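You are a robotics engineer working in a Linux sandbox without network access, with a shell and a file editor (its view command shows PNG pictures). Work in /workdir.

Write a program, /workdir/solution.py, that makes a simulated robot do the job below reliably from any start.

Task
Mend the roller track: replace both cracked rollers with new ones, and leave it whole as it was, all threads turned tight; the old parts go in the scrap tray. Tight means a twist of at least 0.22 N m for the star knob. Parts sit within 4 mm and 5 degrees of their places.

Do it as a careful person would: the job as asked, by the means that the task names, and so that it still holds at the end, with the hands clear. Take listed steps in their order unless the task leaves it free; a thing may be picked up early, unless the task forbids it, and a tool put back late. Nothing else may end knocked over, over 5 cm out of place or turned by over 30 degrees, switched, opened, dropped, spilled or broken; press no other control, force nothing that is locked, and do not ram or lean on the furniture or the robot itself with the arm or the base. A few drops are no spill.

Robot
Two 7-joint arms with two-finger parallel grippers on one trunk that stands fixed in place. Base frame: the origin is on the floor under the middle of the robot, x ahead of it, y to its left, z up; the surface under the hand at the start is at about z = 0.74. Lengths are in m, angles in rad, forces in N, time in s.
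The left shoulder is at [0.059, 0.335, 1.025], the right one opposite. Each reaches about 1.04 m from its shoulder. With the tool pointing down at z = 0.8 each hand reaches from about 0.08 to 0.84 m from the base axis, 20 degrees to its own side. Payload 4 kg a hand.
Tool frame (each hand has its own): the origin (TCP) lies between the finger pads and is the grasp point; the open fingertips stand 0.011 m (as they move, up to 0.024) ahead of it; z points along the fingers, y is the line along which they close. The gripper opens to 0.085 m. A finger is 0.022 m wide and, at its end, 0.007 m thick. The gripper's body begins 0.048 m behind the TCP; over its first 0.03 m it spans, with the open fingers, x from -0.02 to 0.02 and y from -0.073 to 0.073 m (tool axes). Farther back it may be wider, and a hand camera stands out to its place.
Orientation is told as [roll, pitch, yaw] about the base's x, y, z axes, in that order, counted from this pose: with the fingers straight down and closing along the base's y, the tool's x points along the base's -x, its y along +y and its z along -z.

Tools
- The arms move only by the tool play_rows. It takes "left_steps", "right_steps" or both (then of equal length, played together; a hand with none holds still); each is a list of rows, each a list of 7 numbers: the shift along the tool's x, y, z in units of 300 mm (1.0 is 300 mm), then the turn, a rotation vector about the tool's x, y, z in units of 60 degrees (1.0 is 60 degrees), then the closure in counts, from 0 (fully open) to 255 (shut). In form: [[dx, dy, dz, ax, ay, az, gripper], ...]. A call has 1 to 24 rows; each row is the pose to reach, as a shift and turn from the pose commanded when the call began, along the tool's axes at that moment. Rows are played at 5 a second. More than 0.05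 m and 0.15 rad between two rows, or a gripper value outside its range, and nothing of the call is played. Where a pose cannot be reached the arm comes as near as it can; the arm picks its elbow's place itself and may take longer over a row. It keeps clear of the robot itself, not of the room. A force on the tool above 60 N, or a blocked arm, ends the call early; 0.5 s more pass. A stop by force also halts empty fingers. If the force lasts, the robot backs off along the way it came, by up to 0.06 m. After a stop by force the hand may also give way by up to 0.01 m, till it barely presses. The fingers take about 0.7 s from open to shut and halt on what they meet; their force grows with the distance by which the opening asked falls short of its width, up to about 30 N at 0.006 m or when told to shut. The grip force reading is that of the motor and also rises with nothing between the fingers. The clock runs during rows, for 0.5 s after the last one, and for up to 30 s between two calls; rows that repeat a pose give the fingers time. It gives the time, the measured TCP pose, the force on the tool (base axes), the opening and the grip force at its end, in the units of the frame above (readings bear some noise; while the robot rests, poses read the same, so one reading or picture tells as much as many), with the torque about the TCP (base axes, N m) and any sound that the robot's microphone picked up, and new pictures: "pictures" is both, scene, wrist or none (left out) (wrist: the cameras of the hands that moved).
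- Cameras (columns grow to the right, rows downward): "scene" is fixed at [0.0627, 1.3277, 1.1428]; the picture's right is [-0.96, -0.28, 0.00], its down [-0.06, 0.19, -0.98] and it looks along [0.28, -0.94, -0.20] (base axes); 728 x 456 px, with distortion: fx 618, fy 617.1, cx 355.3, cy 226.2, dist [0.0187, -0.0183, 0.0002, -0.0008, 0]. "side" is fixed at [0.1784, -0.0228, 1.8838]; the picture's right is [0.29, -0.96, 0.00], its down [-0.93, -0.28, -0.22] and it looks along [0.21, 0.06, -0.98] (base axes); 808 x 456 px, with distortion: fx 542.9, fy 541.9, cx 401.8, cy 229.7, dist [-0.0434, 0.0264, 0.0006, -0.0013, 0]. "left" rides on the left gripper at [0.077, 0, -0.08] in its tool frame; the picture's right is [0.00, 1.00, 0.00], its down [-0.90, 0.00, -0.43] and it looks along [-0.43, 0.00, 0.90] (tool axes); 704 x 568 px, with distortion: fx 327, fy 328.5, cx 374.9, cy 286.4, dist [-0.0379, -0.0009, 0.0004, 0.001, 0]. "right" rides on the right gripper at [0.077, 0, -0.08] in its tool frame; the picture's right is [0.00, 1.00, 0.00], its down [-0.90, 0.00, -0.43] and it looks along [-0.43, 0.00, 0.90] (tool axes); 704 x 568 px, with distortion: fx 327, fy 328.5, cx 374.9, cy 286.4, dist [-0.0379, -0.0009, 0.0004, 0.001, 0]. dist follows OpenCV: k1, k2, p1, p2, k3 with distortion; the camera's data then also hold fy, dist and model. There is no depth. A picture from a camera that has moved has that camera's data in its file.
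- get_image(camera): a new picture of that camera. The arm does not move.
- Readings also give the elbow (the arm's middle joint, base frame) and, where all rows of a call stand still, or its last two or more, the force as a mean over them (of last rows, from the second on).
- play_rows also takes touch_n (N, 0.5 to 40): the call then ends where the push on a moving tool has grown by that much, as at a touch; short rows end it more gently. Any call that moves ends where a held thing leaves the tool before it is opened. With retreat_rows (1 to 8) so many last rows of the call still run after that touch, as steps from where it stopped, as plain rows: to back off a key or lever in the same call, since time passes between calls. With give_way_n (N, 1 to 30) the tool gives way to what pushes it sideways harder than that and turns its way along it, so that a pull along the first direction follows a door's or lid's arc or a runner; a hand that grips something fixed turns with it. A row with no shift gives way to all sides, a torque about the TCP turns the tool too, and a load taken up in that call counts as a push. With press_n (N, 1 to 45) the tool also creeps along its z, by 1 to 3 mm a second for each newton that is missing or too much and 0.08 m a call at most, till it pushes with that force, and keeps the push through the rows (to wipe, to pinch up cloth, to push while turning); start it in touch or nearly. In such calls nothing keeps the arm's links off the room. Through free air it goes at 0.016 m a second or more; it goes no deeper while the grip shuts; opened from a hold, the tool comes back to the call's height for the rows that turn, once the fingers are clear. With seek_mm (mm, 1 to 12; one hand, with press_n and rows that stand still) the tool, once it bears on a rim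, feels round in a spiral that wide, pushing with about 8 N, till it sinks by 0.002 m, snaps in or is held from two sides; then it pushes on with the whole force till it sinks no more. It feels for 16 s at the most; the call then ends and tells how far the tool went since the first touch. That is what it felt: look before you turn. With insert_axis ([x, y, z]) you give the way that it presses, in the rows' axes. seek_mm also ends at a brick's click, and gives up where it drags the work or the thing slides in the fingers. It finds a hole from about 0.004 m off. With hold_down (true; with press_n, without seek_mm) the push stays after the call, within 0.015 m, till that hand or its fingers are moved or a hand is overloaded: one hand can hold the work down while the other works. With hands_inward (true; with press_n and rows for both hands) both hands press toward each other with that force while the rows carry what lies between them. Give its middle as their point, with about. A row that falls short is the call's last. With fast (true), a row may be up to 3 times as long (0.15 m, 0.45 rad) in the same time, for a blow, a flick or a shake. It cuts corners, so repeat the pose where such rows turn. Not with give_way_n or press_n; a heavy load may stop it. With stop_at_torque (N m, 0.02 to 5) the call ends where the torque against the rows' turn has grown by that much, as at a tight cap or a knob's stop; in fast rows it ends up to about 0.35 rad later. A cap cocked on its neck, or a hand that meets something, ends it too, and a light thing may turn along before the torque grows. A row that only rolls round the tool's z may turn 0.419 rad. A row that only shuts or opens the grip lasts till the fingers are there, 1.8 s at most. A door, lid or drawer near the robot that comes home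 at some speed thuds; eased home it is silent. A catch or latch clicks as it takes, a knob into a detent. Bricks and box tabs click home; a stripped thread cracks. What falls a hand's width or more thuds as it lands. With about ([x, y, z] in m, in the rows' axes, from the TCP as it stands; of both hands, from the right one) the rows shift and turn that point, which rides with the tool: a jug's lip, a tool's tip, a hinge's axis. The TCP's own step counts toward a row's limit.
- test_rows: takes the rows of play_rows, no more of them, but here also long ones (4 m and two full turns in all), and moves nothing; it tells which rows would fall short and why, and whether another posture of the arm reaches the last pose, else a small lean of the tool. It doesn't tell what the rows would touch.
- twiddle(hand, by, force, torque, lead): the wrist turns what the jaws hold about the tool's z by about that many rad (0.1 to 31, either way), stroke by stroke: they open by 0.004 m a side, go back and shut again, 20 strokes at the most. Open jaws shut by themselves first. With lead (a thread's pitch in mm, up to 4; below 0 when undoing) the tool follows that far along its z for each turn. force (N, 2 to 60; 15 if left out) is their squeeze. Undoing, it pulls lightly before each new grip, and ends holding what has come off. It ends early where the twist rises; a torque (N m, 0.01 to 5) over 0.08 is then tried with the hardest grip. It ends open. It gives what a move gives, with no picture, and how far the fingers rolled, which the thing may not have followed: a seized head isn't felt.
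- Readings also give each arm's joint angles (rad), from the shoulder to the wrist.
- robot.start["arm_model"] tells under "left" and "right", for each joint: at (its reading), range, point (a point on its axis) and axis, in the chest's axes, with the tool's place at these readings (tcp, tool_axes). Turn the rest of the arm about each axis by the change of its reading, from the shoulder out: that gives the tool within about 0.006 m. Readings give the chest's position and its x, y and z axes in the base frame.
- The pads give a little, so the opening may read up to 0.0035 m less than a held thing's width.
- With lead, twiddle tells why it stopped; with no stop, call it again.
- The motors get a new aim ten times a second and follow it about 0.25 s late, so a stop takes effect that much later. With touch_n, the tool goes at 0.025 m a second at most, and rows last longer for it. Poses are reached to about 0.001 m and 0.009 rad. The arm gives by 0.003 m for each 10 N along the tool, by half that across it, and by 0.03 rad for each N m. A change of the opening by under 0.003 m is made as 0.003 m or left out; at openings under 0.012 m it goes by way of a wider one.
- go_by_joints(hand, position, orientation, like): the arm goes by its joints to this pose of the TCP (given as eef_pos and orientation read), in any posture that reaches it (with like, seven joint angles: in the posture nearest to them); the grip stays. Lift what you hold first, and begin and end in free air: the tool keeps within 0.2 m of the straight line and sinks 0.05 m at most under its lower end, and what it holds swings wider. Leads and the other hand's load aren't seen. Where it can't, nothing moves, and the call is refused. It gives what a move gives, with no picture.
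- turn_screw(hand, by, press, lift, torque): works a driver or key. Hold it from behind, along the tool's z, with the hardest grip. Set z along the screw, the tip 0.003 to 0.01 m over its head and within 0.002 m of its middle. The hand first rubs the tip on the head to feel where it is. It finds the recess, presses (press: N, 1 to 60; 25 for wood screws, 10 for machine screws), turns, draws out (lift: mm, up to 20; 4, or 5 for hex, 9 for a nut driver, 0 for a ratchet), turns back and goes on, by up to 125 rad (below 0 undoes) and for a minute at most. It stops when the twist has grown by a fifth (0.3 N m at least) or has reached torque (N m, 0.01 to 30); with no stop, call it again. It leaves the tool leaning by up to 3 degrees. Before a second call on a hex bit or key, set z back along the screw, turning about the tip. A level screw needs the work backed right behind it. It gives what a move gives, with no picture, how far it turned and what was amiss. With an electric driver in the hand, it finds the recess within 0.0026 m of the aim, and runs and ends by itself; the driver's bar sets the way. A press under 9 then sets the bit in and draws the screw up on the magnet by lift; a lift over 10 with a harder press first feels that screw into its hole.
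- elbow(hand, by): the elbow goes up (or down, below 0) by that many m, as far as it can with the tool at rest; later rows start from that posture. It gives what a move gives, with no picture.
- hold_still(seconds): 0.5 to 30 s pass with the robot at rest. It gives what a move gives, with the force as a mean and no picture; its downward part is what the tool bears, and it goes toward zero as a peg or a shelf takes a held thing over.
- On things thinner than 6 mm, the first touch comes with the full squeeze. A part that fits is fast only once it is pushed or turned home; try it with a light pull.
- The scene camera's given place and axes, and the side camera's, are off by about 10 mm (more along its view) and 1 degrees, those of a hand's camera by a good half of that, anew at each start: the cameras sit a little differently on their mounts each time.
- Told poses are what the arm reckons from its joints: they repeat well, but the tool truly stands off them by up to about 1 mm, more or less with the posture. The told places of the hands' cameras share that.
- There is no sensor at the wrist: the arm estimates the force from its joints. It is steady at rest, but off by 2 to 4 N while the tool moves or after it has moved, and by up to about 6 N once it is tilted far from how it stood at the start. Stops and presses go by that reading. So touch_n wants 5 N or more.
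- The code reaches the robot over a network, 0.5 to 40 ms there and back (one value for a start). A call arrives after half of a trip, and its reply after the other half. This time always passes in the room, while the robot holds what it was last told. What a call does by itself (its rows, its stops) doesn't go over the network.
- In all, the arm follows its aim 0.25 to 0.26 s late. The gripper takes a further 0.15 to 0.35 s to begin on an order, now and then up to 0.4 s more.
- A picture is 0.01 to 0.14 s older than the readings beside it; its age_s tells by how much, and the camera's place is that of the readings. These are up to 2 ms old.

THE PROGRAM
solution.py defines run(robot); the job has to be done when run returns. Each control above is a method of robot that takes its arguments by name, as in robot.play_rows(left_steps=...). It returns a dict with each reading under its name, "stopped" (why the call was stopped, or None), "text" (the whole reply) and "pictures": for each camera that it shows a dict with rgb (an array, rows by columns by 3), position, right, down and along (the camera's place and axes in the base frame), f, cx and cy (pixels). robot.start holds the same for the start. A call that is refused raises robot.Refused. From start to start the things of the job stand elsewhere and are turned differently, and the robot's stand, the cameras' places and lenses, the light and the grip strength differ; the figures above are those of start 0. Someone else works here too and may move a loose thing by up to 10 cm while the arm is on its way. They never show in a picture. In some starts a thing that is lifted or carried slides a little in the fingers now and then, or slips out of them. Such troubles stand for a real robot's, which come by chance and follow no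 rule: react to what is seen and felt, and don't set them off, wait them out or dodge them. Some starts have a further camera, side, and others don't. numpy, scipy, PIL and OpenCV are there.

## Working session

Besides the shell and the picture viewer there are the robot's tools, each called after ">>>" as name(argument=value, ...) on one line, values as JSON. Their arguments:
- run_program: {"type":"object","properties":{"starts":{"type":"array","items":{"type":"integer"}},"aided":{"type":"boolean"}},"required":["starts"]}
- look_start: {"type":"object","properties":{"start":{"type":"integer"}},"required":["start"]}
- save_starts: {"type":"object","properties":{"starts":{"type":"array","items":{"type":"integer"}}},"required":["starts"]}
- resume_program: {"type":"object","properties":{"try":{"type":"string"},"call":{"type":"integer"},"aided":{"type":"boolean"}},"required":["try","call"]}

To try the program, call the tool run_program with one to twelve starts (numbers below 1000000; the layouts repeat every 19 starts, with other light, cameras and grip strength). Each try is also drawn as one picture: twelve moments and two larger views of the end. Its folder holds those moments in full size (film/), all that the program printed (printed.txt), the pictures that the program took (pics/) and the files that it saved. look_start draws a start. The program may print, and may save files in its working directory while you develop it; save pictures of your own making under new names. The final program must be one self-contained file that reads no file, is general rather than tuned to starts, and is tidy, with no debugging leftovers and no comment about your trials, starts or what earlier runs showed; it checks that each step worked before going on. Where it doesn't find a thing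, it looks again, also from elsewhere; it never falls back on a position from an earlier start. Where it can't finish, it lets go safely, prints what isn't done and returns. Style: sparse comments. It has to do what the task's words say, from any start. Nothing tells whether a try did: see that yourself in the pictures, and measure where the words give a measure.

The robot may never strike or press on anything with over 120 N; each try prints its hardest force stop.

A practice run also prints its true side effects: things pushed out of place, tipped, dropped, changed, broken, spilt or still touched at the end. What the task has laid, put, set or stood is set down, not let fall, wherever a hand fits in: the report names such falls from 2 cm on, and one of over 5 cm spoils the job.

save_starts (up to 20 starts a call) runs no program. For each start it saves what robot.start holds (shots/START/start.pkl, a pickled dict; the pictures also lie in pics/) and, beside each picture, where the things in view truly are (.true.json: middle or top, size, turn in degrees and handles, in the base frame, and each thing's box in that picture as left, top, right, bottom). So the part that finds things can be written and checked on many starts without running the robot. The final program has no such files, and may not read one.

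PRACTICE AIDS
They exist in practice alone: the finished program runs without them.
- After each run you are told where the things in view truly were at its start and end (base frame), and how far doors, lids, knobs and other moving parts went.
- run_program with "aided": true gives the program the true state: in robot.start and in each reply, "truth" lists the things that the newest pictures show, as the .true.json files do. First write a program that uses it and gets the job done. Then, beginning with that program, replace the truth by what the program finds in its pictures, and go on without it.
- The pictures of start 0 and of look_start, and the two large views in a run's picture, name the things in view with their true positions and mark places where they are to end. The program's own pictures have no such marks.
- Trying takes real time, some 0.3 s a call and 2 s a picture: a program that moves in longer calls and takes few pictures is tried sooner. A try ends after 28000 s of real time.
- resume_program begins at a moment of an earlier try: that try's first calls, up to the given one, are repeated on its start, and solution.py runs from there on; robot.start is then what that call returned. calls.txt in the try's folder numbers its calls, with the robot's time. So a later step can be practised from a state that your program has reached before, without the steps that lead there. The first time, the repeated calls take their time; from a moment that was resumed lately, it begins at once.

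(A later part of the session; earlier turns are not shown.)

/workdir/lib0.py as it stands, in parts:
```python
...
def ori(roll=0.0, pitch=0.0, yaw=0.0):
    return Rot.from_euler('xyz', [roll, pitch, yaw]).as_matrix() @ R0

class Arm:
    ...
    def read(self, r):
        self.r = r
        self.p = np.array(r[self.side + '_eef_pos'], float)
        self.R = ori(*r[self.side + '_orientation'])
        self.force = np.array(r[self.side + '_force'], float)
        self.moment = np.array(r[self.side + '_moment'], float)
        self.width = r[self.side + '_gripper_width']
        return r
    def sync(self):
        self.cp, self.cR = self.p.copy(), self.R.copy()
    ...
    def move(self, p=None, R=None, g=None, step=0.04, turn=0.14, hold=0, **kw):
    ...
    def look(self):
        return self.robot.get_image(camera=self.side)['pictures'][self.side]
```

```bash
cd /workdir; python3 -c "
import pickle,numpy as np
for s in range(19):
    d=pickle.load(open(f'shots/{s}/start.pkl','rb'))
    m=d['arm_model']
    print(s,m['left']['point'][0],m['right']['point'][0],d['left_joint angles'],d['right_joint angles'])
    for c in ['left','right']:
        p=d['pictures'][c]; print('     ',c,p['rgb'].shape,p['f'],p['fy'],p['cx'],p['cy'],p['dist'],p['model'],np.round(p['position']-np.array(d[c+'_eef_pos']),4),p['along'])
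"
python3 -c "
from PIL import Image
im=Image.open('runs/002_start0/pics/021_left.png').crop((130,150,530,430)).rotate(180).resize((1400,980),Image.LANCZOS); im.save('pics/t.png')"
```

```text
0 [0.06, 0.33, -0.1284] [0.06, -0.33, -0.1284] [-0.136, 0.368, -0.859, 1.436, 0.279, 1.463, 2.423] [-0.347, 0.344, -1.03, 1.51, 0.295, 1.454, 2.45]
      left (568, 704, 3) 327.0 328.5 374.9 286.4 [-0.0379 -0.0009  0.0004  0.001   0.    ] radial [-0.0766 -0.0004  0.0796] [ 4.303e-01 -8.000e-04 -9.027e-01]
      right (568, 704, 3) 327.0 328.5 374.9 286.4 [-0.0379 -0.0009  0.0004  0.001   0.    ] radial [-0.0775 -0.0006  0.0803] [ 4.315e-01 -4.000e-04 -9.021e-01]
1 [0.06, 0.33, -0.1284] [0.06, -0.33, -0.1284] [-0.14, 0.349, -0.482, 1.466, 0.162, 1.367, 2.789] [-0.119, 0.298, -0.738, 1.454, 0.202, 1.464, 2.52]
      left (568, 704, 3) 327.0 328.5 374.9 286.4 [-0.0379 -0.0009  0.0004  0.001   0.    ] radial [-0.077   0.      0.0797] [ 4.299e-01  9.000e-04 -9.029e-01]
      right (568, 704, 3) 327.0 328.5 374.9 286.4 [-0.0379 -0.0009  0.0004  0.001   0.    ] radial [-0.0776  0.0003  0.08  ] [ 4.329e-01 -6.000e-04 -9.014e-01]
2 [0.06, 0.33, -0.1284] [0.06, -0.33, -0.1284] [-0.522, 0.475, -1.138, 1.361, 0.428, 1.567, 2.573] [-0.209, 0.316, -0.85, 1.497, 0.239, 1.435, 2.494]
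      left (568, 704, 3) 327.0 328.5 374.9 286.4 [-0.0379 -0.0009  0.0004  0.001   0.    ] radial [-0.0771 -0.0001  0.079 ] [ 4.308e-01 -7.000e-04 -9.024e-01]
      right (568, 704, 3) 327.0 328.5 374.9 286.4 [-0.0379 -0.0009  0.0004  0.001   0.    ] radial [-0.0778  0.0001  0.0801] [ 4.296e-01 -7.000e-04 -9.030e-01]
3 [0.06, 0.33, -0.1284] [0.06, -0.33, -0.1284] [-0.286, 0.517, -0.941, 1.351, 0.414, 1.475, 2.513] [-0.134, 0.557, -0.824, 1.319, 0.401, 1.435, 2.475]
      left (568, 704, 3) 327.0 328.5 374.9 286.4 [-0.0379 -0.0009  0.0004  0.001   0.    ] radial [-0.0768 -0.0006  0.0794] [ 0.4305  0.0016 -0.9026]
      right (568, 704, 3) 327.0 328.5 374.9 286.4 [-0.0379 -0.0009  0.0004  0.001   0.    ] radial [-0.0776 -0.0005  0.0803] [ 0.4298  0.0016 -0.9029]
4 [0.06, 0.33, -0.1284] [0.06, -0.33, -0.1284] [-0.319, 0.422, -0.815, 1.414, 0.305, 1.436, 2.649] [-0.188, 0.511, -0.808, 1.365, 0.367, 1.419, 2.532]
      left (568, 704, 3) 327.0 328.5 374.9 286.4 [-0.0379 -0.0009  0.0004  0.001   0.    ] radial [-0.0771 -0.0001  0.0796] [ 4.279e-01  6.000e-04 -9.039e-01]
      right (568, 704, 3) 327.0 328.5 374.9 286.4 [-0.0379 -0.0009  0.0004  0.001   0.    ] radial [-0.0775  0.0008  0.0803] [ 4.284e-01  6.000e-04 -9.036e-01]
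5 [0.06, 0.33, -0.1284] [0.06, -0.33, -0.1284] [-0.164, 0.361, -0.859, 1.494, 0.274, 1.412, 2.435] [-0.862, 0.36, -1.527, 1.548, 0.36, 1.574, 2.48]
      left (568, 704, 3) 327.0 328.5 374.9 286.4 [-0.0379 -0.0009  0.0004  0.001   0.    ] radial [-0.0767 -0.0001  0.0793] [ 4.318e-01 -7.000e-04 -9.019e-01]
      right (568, 704, 3) 327.0 328.5 374.9 286.4 [-0.0379 -0.0009  0.0004  0.001   0.    ] radial [-0.077  -0.0008  0.0802] [ 0.4322 -0.     -0.9018]
6 [0.06, 0.33, -0.1284] [0.06, -0.33, -0.1284] [-0.024, 0.206, -0.492, 1.491, 0.096, 1.471, 2.672] [-0.564, 0.367, -1.3, 1.45, 0.353, 1.587, 2.431]
      left (568, 704, 3) 327.0 328.5 374.9 286.4 [-0.0379 -0.0009  0.0004  0.001   0.    ] radial [-0.0767  0.0002  0.0795] [ 0.4303  0.001  -0.9027]
      right (568, 704, 3) 327.0 328.5 374.9 286.4 [-0.0379 -0.0009  0.0004  0.001   0.    ] radial [-0.0763 -0.0005  0.0803] [ 0.4314  0.0012 -0.9021]
7 [0.06, 0.33, -0.1284] [0.06, -0.33, -0.1284] [0.084, 0.333, -0.588, 1.3, 0.183, 1.559, 2.494] [-0.089, 0.332, -0.745, 1.466, 0.225, 1.433, 2.48]
      left (568, 704, 3) 327.0 328.5 374.9 286.4 [-0.0379 -0.0009  0.0004  0.001   0.    ] radial [-0.0771  0.0003  0.0791] [ 4.314e-01 -8.000e-04 -9.022e-01]
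      right (568, 704, 3) 327.0 328.5 374.9 286.4 [-0.0379 -0.0009  0.0004  0.001   0.    ] radial [-0.0762  0.0001  0.0801] [ 0.4291 -0.0028 -0.9032]
8 [0.06, 0.33, -0.1284] [0.06, -0.33, -0.1284] [0.63, 0.421, 1.15, 1.499, -0.386, 1.47, -2.615] [0.658, 0.237, -0.072, 1.314, 0.016, 1.587, 2.412]
      left (568, 704, 3) 327.0 328.5 374.9 286.4 [-0.0379 -0.0009  0.0004  0.001   0.    ] radial [-0.0768  0.0001  0.0796] [ 4.310e-01 -2.000e-04 -9.024e-01]
      right (568, 704, 3) 327.0 328.5 374.9 286.4 [-0.0379 -0.0009  0.0004  0.001   0.    ] radial [-0.0778 -0.0005  0.0801] [ 0.4319  0.0012 -0.902 ]
9 [0.06, 0.33, -0.1284] [0.06, -0.33, -0.1284] [-0.124, 0.23, -0.293, 1.447, 0.066, 1.473, 2.974] [0.257, 0.347, -0.4, 1.25, 0.133, 1.573, 2.506]
      left (568, 704, 3) 327.0 328.5 374.9 286.4 [-0.0379 -0.0009  0.0004  0.001   0.    ] radial [-0.0768  0.0001  0.0793] [ 0.4305 -0.0012 -0.9026]
      right (568, 704, 3) 327.0 328.5 374.9 286.4 [-0.0379 -0.0009  0.0004  0.001   0.    ] radial [-0.0762 -0.0005  0.0802] [ 4.299e-01 -8.000e-04 -9.029e-01]
10 [0.06, 0.33, -0.1284] [0.06, -0.33, -0.1284] [-0.841, 0.693, -1.665, 1.538, 0.693, 1.655, 2.361] [0.089, 0.332, -0.572, 1.346, 0.178, 1.515, 2.498]
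      left (568, 704, 3) 327.0 328.5 374.9 286.4 [-0.0379 -0.0009  0.0004  0.001   0.    ] radial [-0.0768  0.0001  0.0793] [ 0.4328 -0.0016 -0.9015]
      right (568, 704, 3) 327.0 328.5 374.9 286.4 [-0.0379 -0.0009  0.0004  0.001   0.    ] radial [-0.0774 -0.0008  0.0802] [ 4.312e-01  6.000e-04 -9.022e-01]
11 [0.06, 0.33, -0.1284] [0.06, -0.33, -0.1284] [0.499, 0.384, 0.969, 1.332, -0.314, 1.583, -2.712] [0.25, 0.375, -0.424, 1.367, 0.152, 1.431, 2.471]
      left (568, 704, 3) 327.0 328.5 374.9 286.4 [-0.0379 -0.0009  0.0004  0.001   0.    ] radial [-0.0772 -0.0003  0.0794] [ 4.293e-01 -2.000e-04 -9.032e-01]
      right (568, 704, 3) 327.0 328.5 374.9 286.4 [-0.0379 -0.0009  0.0004  0.001   0.    ] radial [-0.077   0.0008  0.0799] [ 4.298e-01  4.000e-04 -9.029e-01]
12 [0.06, 0.33, -0.1284] [0.06, -0.33, -0.1284] [-0.988, 0.62, -1.712, 1.511, 0.621, 1.696, 2.475] [0.171, 0.36, -0.531, 1.251, 0.182, 1.573, 2.468]
      left (568, 704, 3) 327.0 328.5 374.9 286.4 [-0.0379 -0.0009  0.0004  0.001   0.    ] radial [-0.0772  0.      0.0791] [ 0.4355  0.0018 -0.9002]
      right (568, 704, 3) 327.0 328.5 374.9 286.4 [-0.0379 -0.0009  0.0004  0.001   0.    ] radial [-0.0776 -0.0012  0.0799] [ 0.4334  0.0013 -0.9012]
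13 [0.06, 0.33, -0.1284] [0.06, -0.33, -0.1284] [-0.44, 0.374, -0.812, 1.566, 0.278, 1.323, 2.735] [-0.209, 0.49, -0.799, 1.379, 0.351, 1.414, 2.559]
      left (568, 704, 3) 327.0 328.5 374.9 286.4 [-0.0379 -0.0009  0.0004  0.001   0.    ] radial [-0.0767 -0.0003  0.0795] [ 0.4305  0.0025 -0.9026]
      right (568, 704, 3) 327.0 328.5 374.9 286.4 [-0.0379 -0.0009  0.0004  0.001   0.    ] radial [-0.0769 -0.0009  0.0798] [ 0.4329  0.003  -0.9014]
14 [0.06, 0.33, -0.1284] [0.06, -0.33, -0.1284] [0.394, 0.538, 1.086, 1.445, -0.473, 1.442, -2.447] [0.162, 0.393, -0.546, 1.401, 0.204, 1.403, 2.433]
      left (568, 704, 3) 327.0 328.5 374.9 286.4 [-0.0379 -0.0009  0.0004  0.001   0.    ] radial [-0.0765  0.0003  0.0795] [ 0.431  -0.0013 -0.9023]
      right (568, 704, 3) 327.0 328.5 374.9 286.4 [-0.0379 -0.0009  0.0004  0.001   0.    ] radial [-0.0765 -0.0009  0.0801] [ 0.4316 -0.0018 -0.9021]
15 [0.06, 0.33, -0.1284] [0.06, -0.33, -0.1284] [0.044, 0.321, -0.618, 1.314, 0.183, 1.562, 2.505] [-0.768, 0.59, -1.384, 1.63, 0.586, 1.417, 2.461]
      left (568, 704, 3) 327.0 328.5 374.9 286.4 [-0.0379 -0.0009  0.0004  0.001   0.    ] radial [-0.0771 -0.0003  0.0796] [ 4.298e-01 -1.000e-04 -9.029e-01]
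      right (568, 704, 3) 327.0 328.5 374.9 286.4 [-0.0379 -0.0009  0.0004  0.001   0.    ] radial [-0.0772  0.0009  0.0799] [ 4.296e-01 -4.000e-04 -9.030e-01]
16 [0.06, 0.33, -0.1284] [0.06, -0.33, -0.1284] [-0.244, 0.522, -0.86, 1.419, 0.396, 1.379, 2.517] [0.009, 0.342, -0.634, 1.506, 0.206, 1.36, 2.485]
      left (568, 704, 3) 327.0 328.5 374.9 286.4 [-0.0379 -0.0009  0.0004  0.001   0.    ] radial [-0.0769  0.      0.0791] [ 4.304e-01  2.000e-04 -9.027e-01]
      right (568, 704, 3) 327.0 328.5 374.9 286.4 [-0.0379 -0.0009  0.0004  0.001   0.    ] radial [-0.0763 -0.0005  0.0803] [ 4.297e-01 -2.000e-04 -9.030e-01]
17 [0.06, 0.33, -0.1284] [0.06, -0.33, -0.1284] [-0.094, 0.23, -0.593, 1.534, 0.129, 1.417, 2.632] [-0.353, 0.243, -0.909, 1.435, 0.19, 1.555, 2.595]
      left (568, 704, 3) 327.0 328.5 374.9 286.4 [-0.0379 -0.0009  0.0004  0.001   0.    ] radial [-0.0769  0.0002  0.0793] [ 4.299e-01  3.000e-04 -9.029e-01]
      right (568, 704, 3) 327.0 328.5 374.9 286.4 [-0.0379 -0.0009  0.0004  0.001   0.    ] radial [-0.0761  0.0003  0.0801] [ 4.316e-01  7.000e-04 -9.021e-01]
18 [0.06, 0.33, -0.1284] [0.06, -0.33, -0.1284] [-0.227, 0.159, -0.635, 1.524, 0.096, 1.491, 2.73] [0.394, 0.412, -0.312, 1.203, 0.124, 1.546, 2.456]
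      left (568, 704, 3) 327.0 328.5 374.9 286.4 [-0.0379 -0.0009  0.0004  0.001   0.    ] radial [-0.0768 -0.0006  0.0794] [ 4.310e-01  7.000e-04 -9.023e-01]
      right (568, 704, 3) 327.0 328.5 374.9 286.4 [-0.0379 -0.0009  0.0004  0.001   0.    ] radial [-0.0773 -0.0007  0.0802] [ 0.4299 -0.0021 -0.9029]
```

View /workdir/pics/t.png

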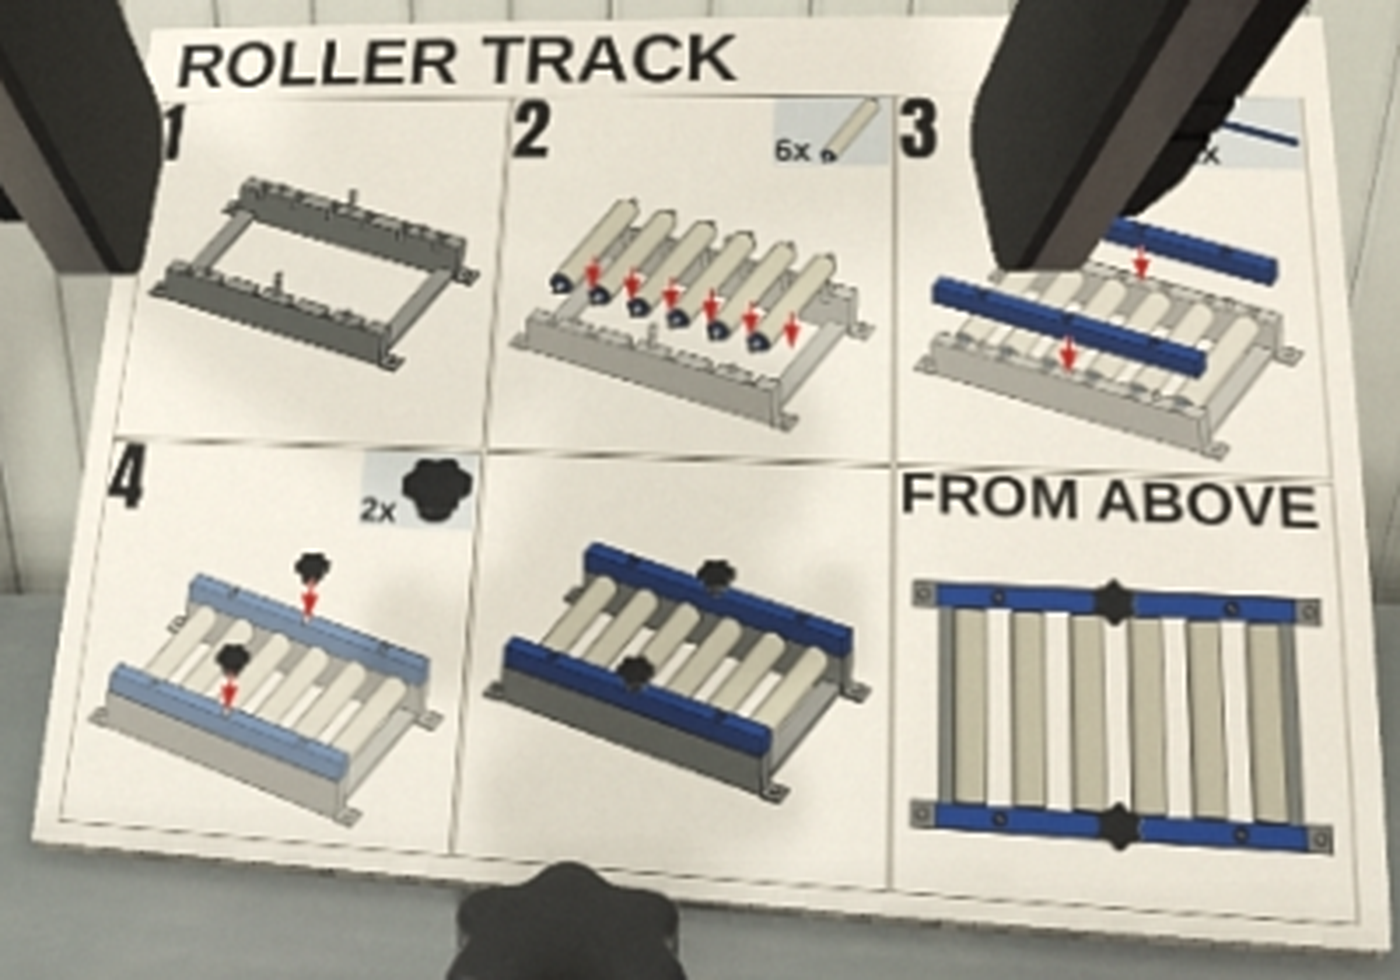

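```bash
cd /workdir; cat > ex2.py <<'E'

def brief(r, side):
    keep = [l for l in r['text'].split('\n') if not l.startswith(('right_' if side == 'left' else 'left_', 'chest')) and 'elbow' not in l]
    print(' | '.join(keep), '| stopped', r['stopped'])

def run(robot):
    L, Rr = Arm(robot, 'left'), Arm(robot, 'right')
    Rr.move([0.40, -0.40, 1.08])
    L.move([0.345, -0.02, 0.90], g=100, hold=1)
    brief(L.move([0.345, -0.02, 0.846], hold=1), 'left')
    brief(L.move(g=255, hold=2), 'left')
    L.look()
    brief(L.move(g=100, hold=2), 'left')
    for k in range(5):
        r = L.read(robot.twiddle(hand='left', by=-12, force=30, torque=1.0, lead=-1.25)); L.sync()
        brief(r, 'left'); print([k for k in r])
        r = robot.get_image(camera='left')
        print([t for t in r['truth'] if 'knob' in t['name']])
        if 'off' in r['text']: break
E
cat lib0.py ex2.py > solution.py
```

```text
(no output)
```

>>> run_program(starts=[0], aided=true)

```text
start 0: the program ran to its end; ended at 250 s after 16 calls; force stops 0; side effects: none; picture: runs/003_start0/film.png
truly, at the start (base frame, m): roller middle [0.445, 0.11, 0.782], turned -90.0 degrees; roller middle [0.462, 0.444, 0.758], turned 135.0 degrees; roller middle [0.445, 0.006, 0.782], turned -90.0 degrees; roller middle [0.445, -0.046, 0.782], turned -90.0 degrees; roller middle [0.426, 0.294, 0.766], turned -115.0 degrees; roller middle [0.445, -0.15, 0.782], turned -90.0 degrees; guide rail middle [0.345, -0.02, 0.805], turned -90.0 degrees; guide rail middle [0.545, -0.02, 0.805], turned -90.0 degrees; star knob middle [0.345, -0.02, 0.832], turned -90.0 degrees; star knob middle [0.545, -0.02, 0.832], turned -90.0 degrees; cracked roller middle [0.445, 0.058, 0.782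], turned -90.0 degrees; cracked roller middle [0.445, -0.098, 0.782], turned -90.0 degrees; track scrap top [0.445, -0.33, 0.744], turned -90.0 degrees; scrap tray middle [0.445, -0.33, 0.757], turned -90.0 degrees; roller cradle middle [0.44, 0.323, 0.756], turned -115.0 degrees
truly, at the end (base frame, m): roller middle [0.445, 0.11, 0.782], turned -90.0 degrees; roller middle [0.462, 0.444, 0.758], turned 135.0 degrees; roller middle [0.445, 0.006, 0.782], turned -90.0 degrees; roller middle [0.445, -0.046, 0.782], turned -90.0 degrees; roller middle [0.426, 0.294, 0.766], turned -115.0 degrees; roller middle [0.445, -0.15, 0.782], turned -90.0 degrees; guide rail middle [0.345, -0.02, 0.805], turned -90.0 degrees; guide rail middle [0.545, -0.02, 0.805], turned -90.0 degrees; star knob middle [0.345, -0.02, 0.84], turned 72.0 degrees; star knob middle [0.545, -0.02, 0.832], turned -90.0 degrees; cracked roller middle [0.445, 0.058, 0.782], turned -90.0 degrees; cracked roller middle [0.445, -0.098, 0.782], turned -90.0 degrees; track scrap top [0.445, -0.33, 0.744], turned -90.0 degrees; scrap tray middle [0.445, -0.33, 0.757], turned -90.0 degrees; roller cradle middle [0.44, 0.323, 0.756], turned -115.0 degrees; leaflet middle [0.782, -0.059, 0.873], turned -96.0 degrees
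854]}, {'name': 'star knob', 'centre': [0.545, -0.02, 0.832], 'size': [0.041, 0.036, 0.029], 'yaw': -90.0, 'tilt': 0, 'foot_top_z': [0.818, 0.847]}]
time_s: 225.3 | left_eef_pos: [0.3451, -0.0201, 0.8634] | left_orientation: [-0.002, -0.006, -0.302] | left_force: [0.5, -0.2, -2.2] | left_moment: [-0.02, 0.03, 0.01] | left_gripper_width: 0.0407 | left_grasp_force: 29.3 | left_joint angles: [1.562, 0.773, 1.108, 1.794, -0.785, 1.086, -3.005] | fingers rolled: -4.538 | strokes: 2 | stopped: it has come off its thread and is still held | stopped it has come off its thread and is still held
['stopped', 'text', 'time_s', 'left_eef_pos', 'left_orientation', 'left_force', 'left_moment', 'left_gripper_width', 'left_grasp_force', 'left_joint angles', 'left_elbow', 'right_eef_pos', 'right_orientation', 'right_force', 'right_moment', 'right_gripper_width', 'right_grasp_force', 'right_joint angles', 'right_elbow', 'chest position', 'chest axes', 'fingers rolled', 'strokes', 'truth', 'pictures']
[{'name': 'star knob', 'centre': [0.345, -0.02, 0.845], 'size': [0.041, 0.036, 0.029], 'yaw': 73.0, 'tilt': 1, 'foot_top_z': [0.83, 0.86]}, {'name': 'star knob', 'centre': [0.545, -0.02, 0.832], 'size': [0.041, 0.036, 0.029], 'yaw': -90.0, 'tilt': 0, 'foot_top_z': [0.818, 0.847]}]
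time_s: 250.1 | left_eef_pos: [0.3451, -0.0205, 0.8642] | left_orientation: [-0.003, 0.005, 2.508] | left_force: [-0.2, -0.2, -0.7] | left_mean force: [-0.18, -0.42, -0.79] | left_moment: [0.01, 0.0, -0.02] | left_gripper_width: 0.0603 | left_grasp_force: 0.1 | left_joint angles: [0.972, 0.543, 0.124, 1.768, -0.08, 0.833, -0.178] | fingers rolled: -0.559 | strokes: 2 | stopped: the twist at the wrist rose to the torque asked for | stopped the twist at the wrist rose to the torque asked for
['stopped', 'text', 'time_s', 'left_eef_pos', 'left_orientation', 'left_force', 'left_mean force', 'left_moment', 'left_gripper_width', 'left_grasp_force', 'left_joint angles', 'left_elbow', 'right_eef_pos', 'right_orientation', 'right_force', 'right_mean force', 'right_moment', 'right_gripper_width', 'right_grasp_force', 'right_joint angles', 'right_elbow', 'chest position', 'chest axes', 'fingers rolled', 'strokes', 'truth', 'pictures']
[{'name': 'star knob', 'centre': [0.345, -0.02, 0.84], 'size': [0.041, 0.036, 0.029], 'yaw': 72.0, 'tilt': 0, 'foot_top_z': [0.825, 0.854]}, {'name': 'star knob', 'centre': [0.545, -0.02, 0.832], 'size': [0.041, 0.036, 0.029], 'yaw': -90.0, 'tilt': 0, 'foot_top_z': [0.818, 0.847]}]
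```

```bash
cd /workdir/runs/003_start0; grep -v "^\['stopped" printed.txt | cut -c1-620; ls pics
```

```text
time_s: 5.8 | left_eef_pos: [0.3451, -0.02, 0.8463] | left_orientation: [0.002, 0.0, 0.0] | left_force: [-0.6, -0.2, 0.0] | left_moment: [0.03, -0.05, 0.03] | left_gripper_width: 0.0525 | left_grasp_force: 0.0 | left_joint angles: [0.442, 0.695, -0.691, 1.761, 0.552, 0.892, 1.766] | left joints allow a turn about the tool's z of: [1.745, -6.283] | stopped None
time_s: 7.8 | left_eef_pos: [0.3451, -0.0199, 0.8464] | left_orientation: [0.002, 0.0, 0.0] | left_force: [0.4, 0.5, 0.3] | left_mean force: [-0.69, -0.24, 0.29] | left_moment: [0.07, 0.17, 0.06] | left_gripper_width: 0.0407 | left_grasp_force: 29.7 | left_joint angles: [0.442, 0.693, -0.691, 1.761, 0.552, 0.892, 1.765] | left joints allow a turn about the tool's z of: [1.745, -6.283] | stopped None
time_s: 9.5 | left_eef_pos: [0.3451, -0.0198, 0.8464] | left_orientation: [0.0, 0.0, -0.002] | left_force: [-0.2, 0.1, -0.6] | left_mean force: [-0.23, 0.13, -0.46] | left_moment: [0.0, -0.02, 0.0] | left_gripper_width: 0.0522 | left_grasp_force: 0.0 | left_joint angles: [0.442, 0.693, -0.691, 1.761, 0.552, 0.89, 1.766] | left joints allow a turn about the tool's z of: [1.745, -6.283] | stopped None
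time_s: 70.9 | left_eef_pos: [0.3447, -0.0199, 0.8502] | left_orientation: [-0.005, -0.004, 2.581] | left_force: [-0.1, -1.6, -0.9] | left_mean force: [-0.1, -1.56, -1.22] | left_moment: [0.18, 0.01, 0.0] | left_gripper_width: 0.0599 | left_grasp_force: 0.1 | left_joint angles: [0.833, 0.574, -0.08, 1.77, 0.065, 0.805, -0.384] | fingers rolled: -12.008 | strokes: 5 | stopped None
[{'name': 'star knob', 'centre': [0.345, -0.02, 0.835], 'size': [0.041, 0.036, 0.029], 'yaw': -122.0, 'tilt': 0, 'foot_top_z': [0.82, 0.849]}, {'name': 'star knob', 'centre': [0.545, -0.02, 0.832], 'size': [0.041, 0.036, 0.029], 'yaw': -90.0, 'tilt': 0, 'foot_top_z': [0.818, 0.847]}]
time_s: 132.2 | left_eef_pos: [0.345, -0.0203, 0.8535] | left_orientation: [-0.002, 0.002, -1.13] | left_force: [-1.3, 0.4, -1.0] | left_mean force: [-1.1, 0.41, -0.79] | left_moment: [0.04, -0.23, 0.02] | left_gripper_width: 0.0603 | left_grasp_force: 0.0 | left_joint angles: [1.307, 0.625, 0.641, 1.787, -0.469, 0.89, -2.466] | fingers rolled: -12.008 | strokes: 5 | stopped None
[{'name': 'star knob', 'centre': [0.345, -0.02, 0.837], 'size': [0.041, 0.036, 0.029], 'yaw': -155.0, 'tilt': 0, 'foot_top_z': [0.823, 0.852]}, {'name': 'star knob', 'centre': [0.545, -0.02, 0.832], 'size': [0.041, 0.036, 0.029], 'yaw': -90.0, 'tilt': 0, 'foot_top_z': [0.818, 0.847]}]
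time_s: 203.3 | left_eef_pos: [0.345, -0.0202, 0.8568] | left_orientation: [0.0, -0.012, -1.7] | left_force: [-0.1, 0.1, -1.0] | left_mean force: [-0.17, 0.03, -0.99] | left_moment: [0.09, -0.03, 0.1] | left_gripper_width: 0.0603 | left_grasp_force: 0.1 | left_joint angles: [1.302, 0.611, 0.634, 1.796, -0.468, 0.881, -1.892] | fingers rolled: -12.008 | strokes: 5 | stopped None
[{'name': 'star knob', 'centre': [0.345, -0.02, 0.84], 'size': [0.041, 0.036, 0.029], 'yaw': 173.0, 'tilt': 0, 'foot_top_z': [0.825, 0.854]}, {'name': 'star knob', 'centre': [0.545, -0.02, 0.832], 'size': [0.041, 0.036, 0.029], 'yaw': -90.0, 'tilt': 0, 'foot_top_z': [0.818, 0.847]}]
time_s: 225.3 | left_eef_pos: [0.3451, -0.0201, 0.8634] | left_orientation: [-0.002, -0.006, -0.302] | left_force: [0.5, -0.2, -2.2] | left_moment: [-0.02, 0.03, 0.01] | left_gripper_width: 0.0407 | left_grasp_force: 29.3 | left_joint angles: [1.562, 0.773, 1.108, 1.794, -0.785, 1.086, -3.005] | fingers rolled: -4.538 | strokes: 2 | stopped: it has come off its thread and is still held | stopped it has come off its thread and is still held
[{'name': 'star knob', 'centre': [0.345, -0.02, 0.845], 'size': [0.041, 0.036, 0.029], 'yaw': 73.0, 'tilt': 1, 'foot_top_z': [0.83, 0.86]}, {'name': 'star knob', 'centre': [0.545, -0.02, 0.832], 'size': [0.041, 0.036, 0.029], 'yaw': -90.0, 'tilt': 0, 'foot_top_z': [0.818, 0.847]}]
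time_s: 250.1 | left_eef_pos: [0.3451, -0.0205, 0.8642] | left_orientation: [-0.003, 0.005, 2.508] | left_force: [-0.2, -0.2, -0.7] | left_mean force: [-0.18, -0.42, -0.79] | left_moment: [0.01, 0.0, -0.02] | left_gripper_width: 0.0603 | left_grasp_force: 0.1 | left_joint angles: [0.972, 0.543, 0.124, 1.768, -0.08, 0.833, -0.178] | fingers rolled: -0.559 | strokes: 2 | stopped: the twist at the wrist rose to the torque asked for | stopped the twist at the wrist rose to the torque asked for
[{'name': 'star knob', 'centre': [0.345, -0.02, 0.84], 'size': [0.041, 0.036, 0.029], 'yaw': 72.0, 'tilt': 0, 'foot_top_z': [0.825, 0.854]}, {'name': 'star knob', 'centre': [0.545, -0.02, 0.832], 'size': [0.041, 0.036, 0.029], 'yaw': -90.0, 'tilt': 0, 'foot_top_z': [0.818, 0.847]}]
000_left.json
000_left.png
000_right.json
000_right.png
000_scene.json
000_scene.png
000_side.json
000_side.png
006_left.json
006_left.png
010_left.json
010_left.png
013_left.json
013_left.png
016_left.json
016_left.png
019_left.json
019_left.png
022_left.json
022_left.png
```

```bash
cd /workdir; cat > mont.py <<'E'
import sys
from PIL import Image, ImageDraw
def mont(files,out,cols=2,scale=1.0,crop=None):
    ims=[]
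    for f in files:
        im=Image.open(f).convert('RGB')
        if crop: im=im.crop(crop)
        im=im.resize((int(im.width*scale),int(im.height*scale)),Image.LANCZOS)
        ImageDraw.Draw(im).text((3,3),f.split('/')[-1],fill=(255,255,0)); ims.append(im)
    w=max(i.width for i in ims);h=max(i.height for i in ims)
    W=Image.new('RGB',(w*cols,h*((len(ims)+cols-1)//cols)))
    for i,im in enumerate(ims): W.paste(im,(i%cols*w,i//cols*h))
    W.save(out)
if __name__=='__main__':
    a=sys.argv[1:]
    crop=None
    if a[2]!='-': crop=tuple(map(int,a[2].split(',')))
    mont(a[3:],'/workdir/pics/t.png',int(a[0]),float(a[1]),crop)
E
python3 mont.py 2 2 200,260,540,560 runs/003_start0/pics/{006,010,019,022}_left.png
```

```text
(no output)
```

View /workdir/pics/t.png

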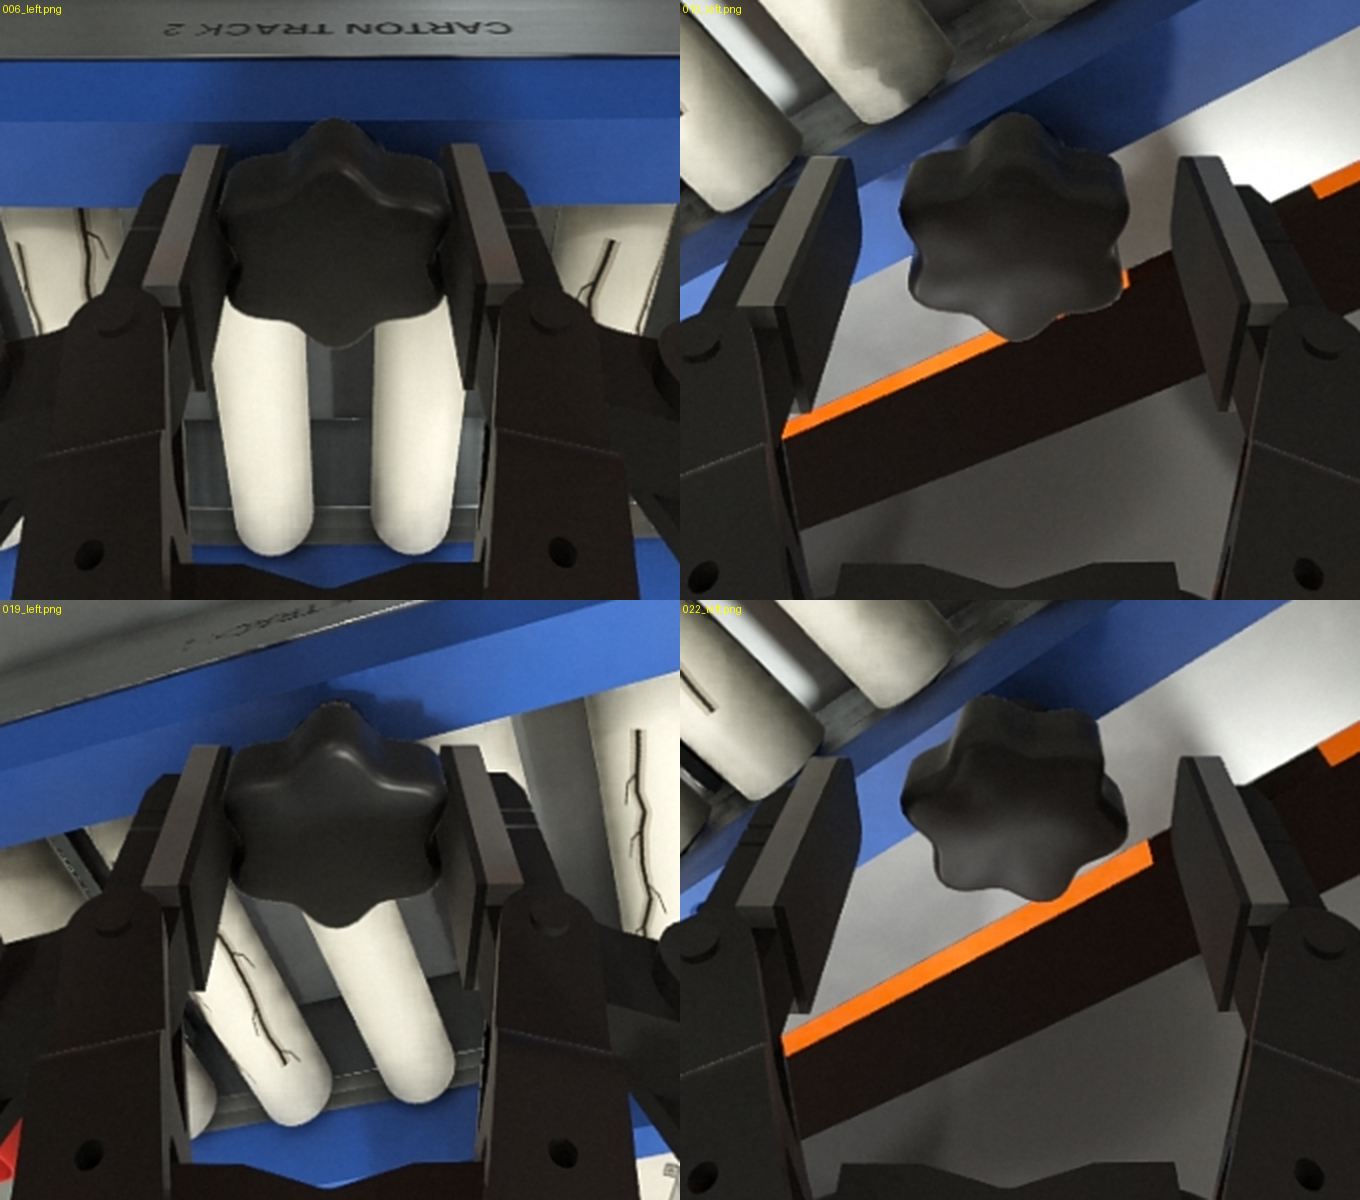

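```bash
cd /workdir; cat runs/003_start0/calls.txt; cat >> lib0.py <<'E'

def brief(r, side, tag=''):
    keep = [l.replace(side + '_', '') for l in r['text'].split('\n') if not l.startswith(('right_' if side == 'left' else 'left_', 'chest')) and 'elbow' not in l]
    print(tag, ' | '.join(keep))

def truth(robot, *names, cam='side'):
    r = robot.get_image(camera=cam)
    for t in r['truth']:
        if any(n in t['name'] for n in names): print('   T', t['name'], t.get('centre'), t['yaw'], t.get('tilt'), t.get('foot_top_z'))
E
cat > ex3.py <<'E'

def run(robot):
    L, Rr = Arm(robot, 'left'), Arm(robot, 'right')
    L.grip = 255
    brief(L.move([0.345, -0.02, 0.92], step=0.01), 'left', 'lift')
    L.move(R=ori(yaw=0.3))
    L.look()
    L.move([0.25, 0.19, 0.92], R=ori(yaw=0.3))
    L.move([0.25, 0.19, 0.79])
    brief(L.move([0.25, 0.19, 0.76], touch_n=6, step=0.005), 'left', 'down')
    L.look()
    L.move(g=60, hold=1)
    L.move(L.cp + [0, 0, 0.06]); L.look()
    truth(robot, 'knob', cam='left')
    L.move(L.cp + [0, 0, 0.08]); L.look()
    L.move([0.345, -0.02, 0.90], ori(yaw=np.pi / 2), g=120, hold=1); L.look()
    brief(L.move([0.345, -0.02, 0.8185], hold=1), 'left', 'at rail')
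    brief(L.move(g=255, hold=2), 'left', 'grip'); L.look()
    for z in (0.822, 0.826, 0.835, 0.85, 0.87, 0.90):
        brief(L.move([0.345, -0.02, z], step=0.005, hold=2), 'left', 'up')
    L.look(); truth(robot, 'rail', cam='scene')
    L.move([0.26, -0.05, 0.90]); L.look()
    L.move([0.26, -0.05, 0.78])
    brief(L.move([0.26, -0.05, 0.76], touch_n=6, step=0.005), 'left', 'down'); L.look()
    L.move(g=120, hold=1)
    L.move(L.cp + [0, 0, 0.14]); L.look()
    truth(robot, 'rail', cam='left')
    L.move([0.345, 0.06, 0.84], g=0, hold=1); L.look()
    L.move([0.345, 0.13, 0.82], g=0, hold=1); L.look()
    L.move([0.345, 0.06, 0.9])
    L.move([0.40, 0.06, 0.85], ori(), hold=1); L.look()
    L.move([0.33, 0.06, 0.85], ori(), hold=1); L.look()
    L.move([0.33, 0.03, 0.86], ori(pitch=-0.6), hold=1); L.look()
    L.move([0.5, 0.1, 1.2], ori(pitch=0.3), hold=1); L.look()
E
cat lib0.py ex3.py > solution.py
```

```text
1 2.6 s play_rows
2 4.7 s play_rows
3 5.8 s play_rows
4 7.8 s play_rows
5 7.8 s get_image
6 9.5 s play_rows
7 70.9 s twiddle
8 70.9 s get_image
9 132.2 s twiddle
10 132.2 s get_image
11 203.3 s twiddle
12 203.3 s get_image
13 225.3 s twiddle
14 225.3 s get_image
15 250.1 s twiddle
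16 250.1 s get_image
```

>>> resume_program(try="runs/003_start0", call=14, aided=true)

```text
start 0: the program ran to its end; ended at 271 s after 48 calls; force stops 0; side effects: none; picture: runs/004_start0/film.png
truly, at the start (base frame, m): roller middle [0.445, 0.11, 0.782], turned -90.0 degrees; roller middle [0.462, 0.444, 0.758], turned 135.0 degrees; roller middle [0.445, 0.006, 0.782], turned -90.0 degrees; roller middle [0.445, -0.046, 0.782], turned -90.0 degrees; roller middle [0.426, 0.294, 0.766], turned -115.0 degrees; roller middle [0.445, -0.15, 0.782], turned -90.0 degrees; guide rail middle [0.345, -0.02, 0.805], turned -90.0 degrees; guide rail middle [0.545, -0.02, 0.805], turned -90.0 degrees; star knob middle [0.345, -0.02, 0.832], turned -90.0 degrees; star knob middle [0.545, -0.02, 0.832], turned -90.0 degrees; cracked roller middle [0.445, 0.058, 0.782], turned -90.0 degrees; cracked roller middle [0.445, -0.098, 0.782], turned -90.0 degrees; track scrap top [0.445, -0.33, 0.744], turned -90.0 degrees; scrap tray middle [0.445, -0.33, 0.757], turned -90.0 degrees; roller cradle middle [0.44, 0.323, 0.756], turned -115.0 degrees
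truly, at the end (base frame, m): roller middle [0.445, 0.11, 0.782], turned -90.0 degrees; roller middle [0.462, 0.444, 0.758], turned 135.0 degrees; roller middle [0.445, 0.006, 0.782], turned -90.0 degrees; roller middle [0.445, -0.046, 0.782], turned -90.0 degrees; roller middle [0.426, 0.294, 0.766], turned -115.0 degrees; roller middle [0.445, -0.15, 0.782], turned -90.0 degrees; guide rail middle [0.345, -0.02, 0.805], turned -90.0 degrees; guide rail middle [0.545, -0.02, 0.805], turned -90.0 degrees; star knob middle [0.277, 0.202, 0.754], turned 100.0 degrees; star knob middle [0.545, -0.02, 0.832], turned -90.0 degrees; cracked roller middle [0.445, 0.058, 0.782], turned -90.0 degrees; cracked roller middle [0.445, -0.098, 0.782], turned -90.0 degrees; track scrap top [0.445, -0.33, 0.744], turned -90.0 degrees; scrap tray middle [0.445, -0.33, 0.757], turned -90.0 degrees; leaflet middle [0.782, -0.059, 0.873], turned -96.0 degrees
3, 0.0]
up time_s: 243.7 | eef_pos: [0.3045, 0.1149, 0.8336] | orientation: [-0.005, 0.004, 0.724] | force: [-1.9, -1.2, -2.1] | mean force: [-1.83, -1.12, -1.98] | moment: [0.25, -0.24, 0.02] | gripper_width: 0.0 | grasp_force: 17.8 | joint angles: [1.496, 1.597, 2.145, 2.232, -1.22, 2.035, -3.056] | left joints allow a turn about the tool's z of: [6.283, 0.0]
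up time_s: 245.0 | eef_pos: [0.3041, 0.1151, 0.8424] | orientation: [-0.005, 0.002, 0.724] | force: [-2.2, -1.8, -1.9] | mean force: [-2.24, -1.68, -1.61] | moment: [0.3, -0.34, 0.0] | gripper_width: 0.0 | grasp_force: 17.5 | joint angles: [1.496, 1.576, 2.159, 2.224, -1.196, 2.035, -3.053] | left joints allow a turn about the tool's z of: [6.283, 0.0]
up time_s: 246.7 | eef_pos: [0.3041, 0.115, 0.8575] | orientation: [-0.005, 0.004, 0.724] | force: [0.3, -1.9, -3.1] | mean force: [0.09, -1.81, -2.95] | moment: [0.2, 0.15, -0.15] | gripper_width: 0.0 | grasp_force: 17.4 | joint angles: [1.496, 1.541, 2.182, 2.203, -1.157, 2.035, -3.053] | left joints allow a turn about the tool's z of: [6.283, 0.0]
up time_s: 248.6 | eef_pos: [0.3038, 0.1155, 0.8771] | orientation: [-0.005, 0.002, 0.724] | force: [-0.8, -0.6, -1.2] | mean force: [-0.54, -0.63, -1.38] | moment: [0.02, -0.02, -0.09] | gripper_width: 0.0 | grasp_force: 17.5 | joint angles: [1.496, 1.496, 2.211, 2.176, -1.112, 2.037, -3.051] | left joints allow a turn about the tool's z of: [6.283, 0.0]
up time_s: 250.9 | eef_pos: [0.304, 0.1152, 0.9074] | orientation: [-0.005, 0.004, 0.724] | force: [-0.1, 1.0, -1.0] | mean force: [-0.12, 0.89, -0.73] | moment: [-0.11, -0.01, -0.04] | gripper_width: 0.0 | grasp_force: 17.7 | joint angles: [1.497, 1.431, 2.251, 2.128, -1.049, 2.047, -3.058] | left joints allow a turn about the tool's z of: [2.793, 0.0]
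   T guide rail [0.345, -0.02, 0.805] -90.0 0 [0.792, 0.818]
   T guide rail [0.545, -0.02, 0.805] -90.0 0 [0.792, 0.818]
down time_s: 254.8 | eef_pos: [0.2237, 0.1572, 0.7938] | orientation: [0.004, 0.0, 0.724] | force: [0.6, -1.6, -1.3] | moment: [0.22, 0.15, 0.15] | gripper_width: 0.0 | grasp_force: 17.0 | joint angles: [1.555, 1.71, 2.241, 2.529, -1.068, 2.056, -2.813] | left hand out of reach, approached as far as the arm can: row 2 (row 2: joint 4, 6 at its end (1 is at the shoulder); short by 0.004 m and 0.0 rad) | left joints allow a turn about the tool's z of: [6.109, -0.175]
   T guide rail [0.345, -0.02, 0.805] -90.0 0 [0.792, 0.818]
   T guide rail [0.545, -0.02, 0.805] -90.0 0 [0.792, 0.818]
```

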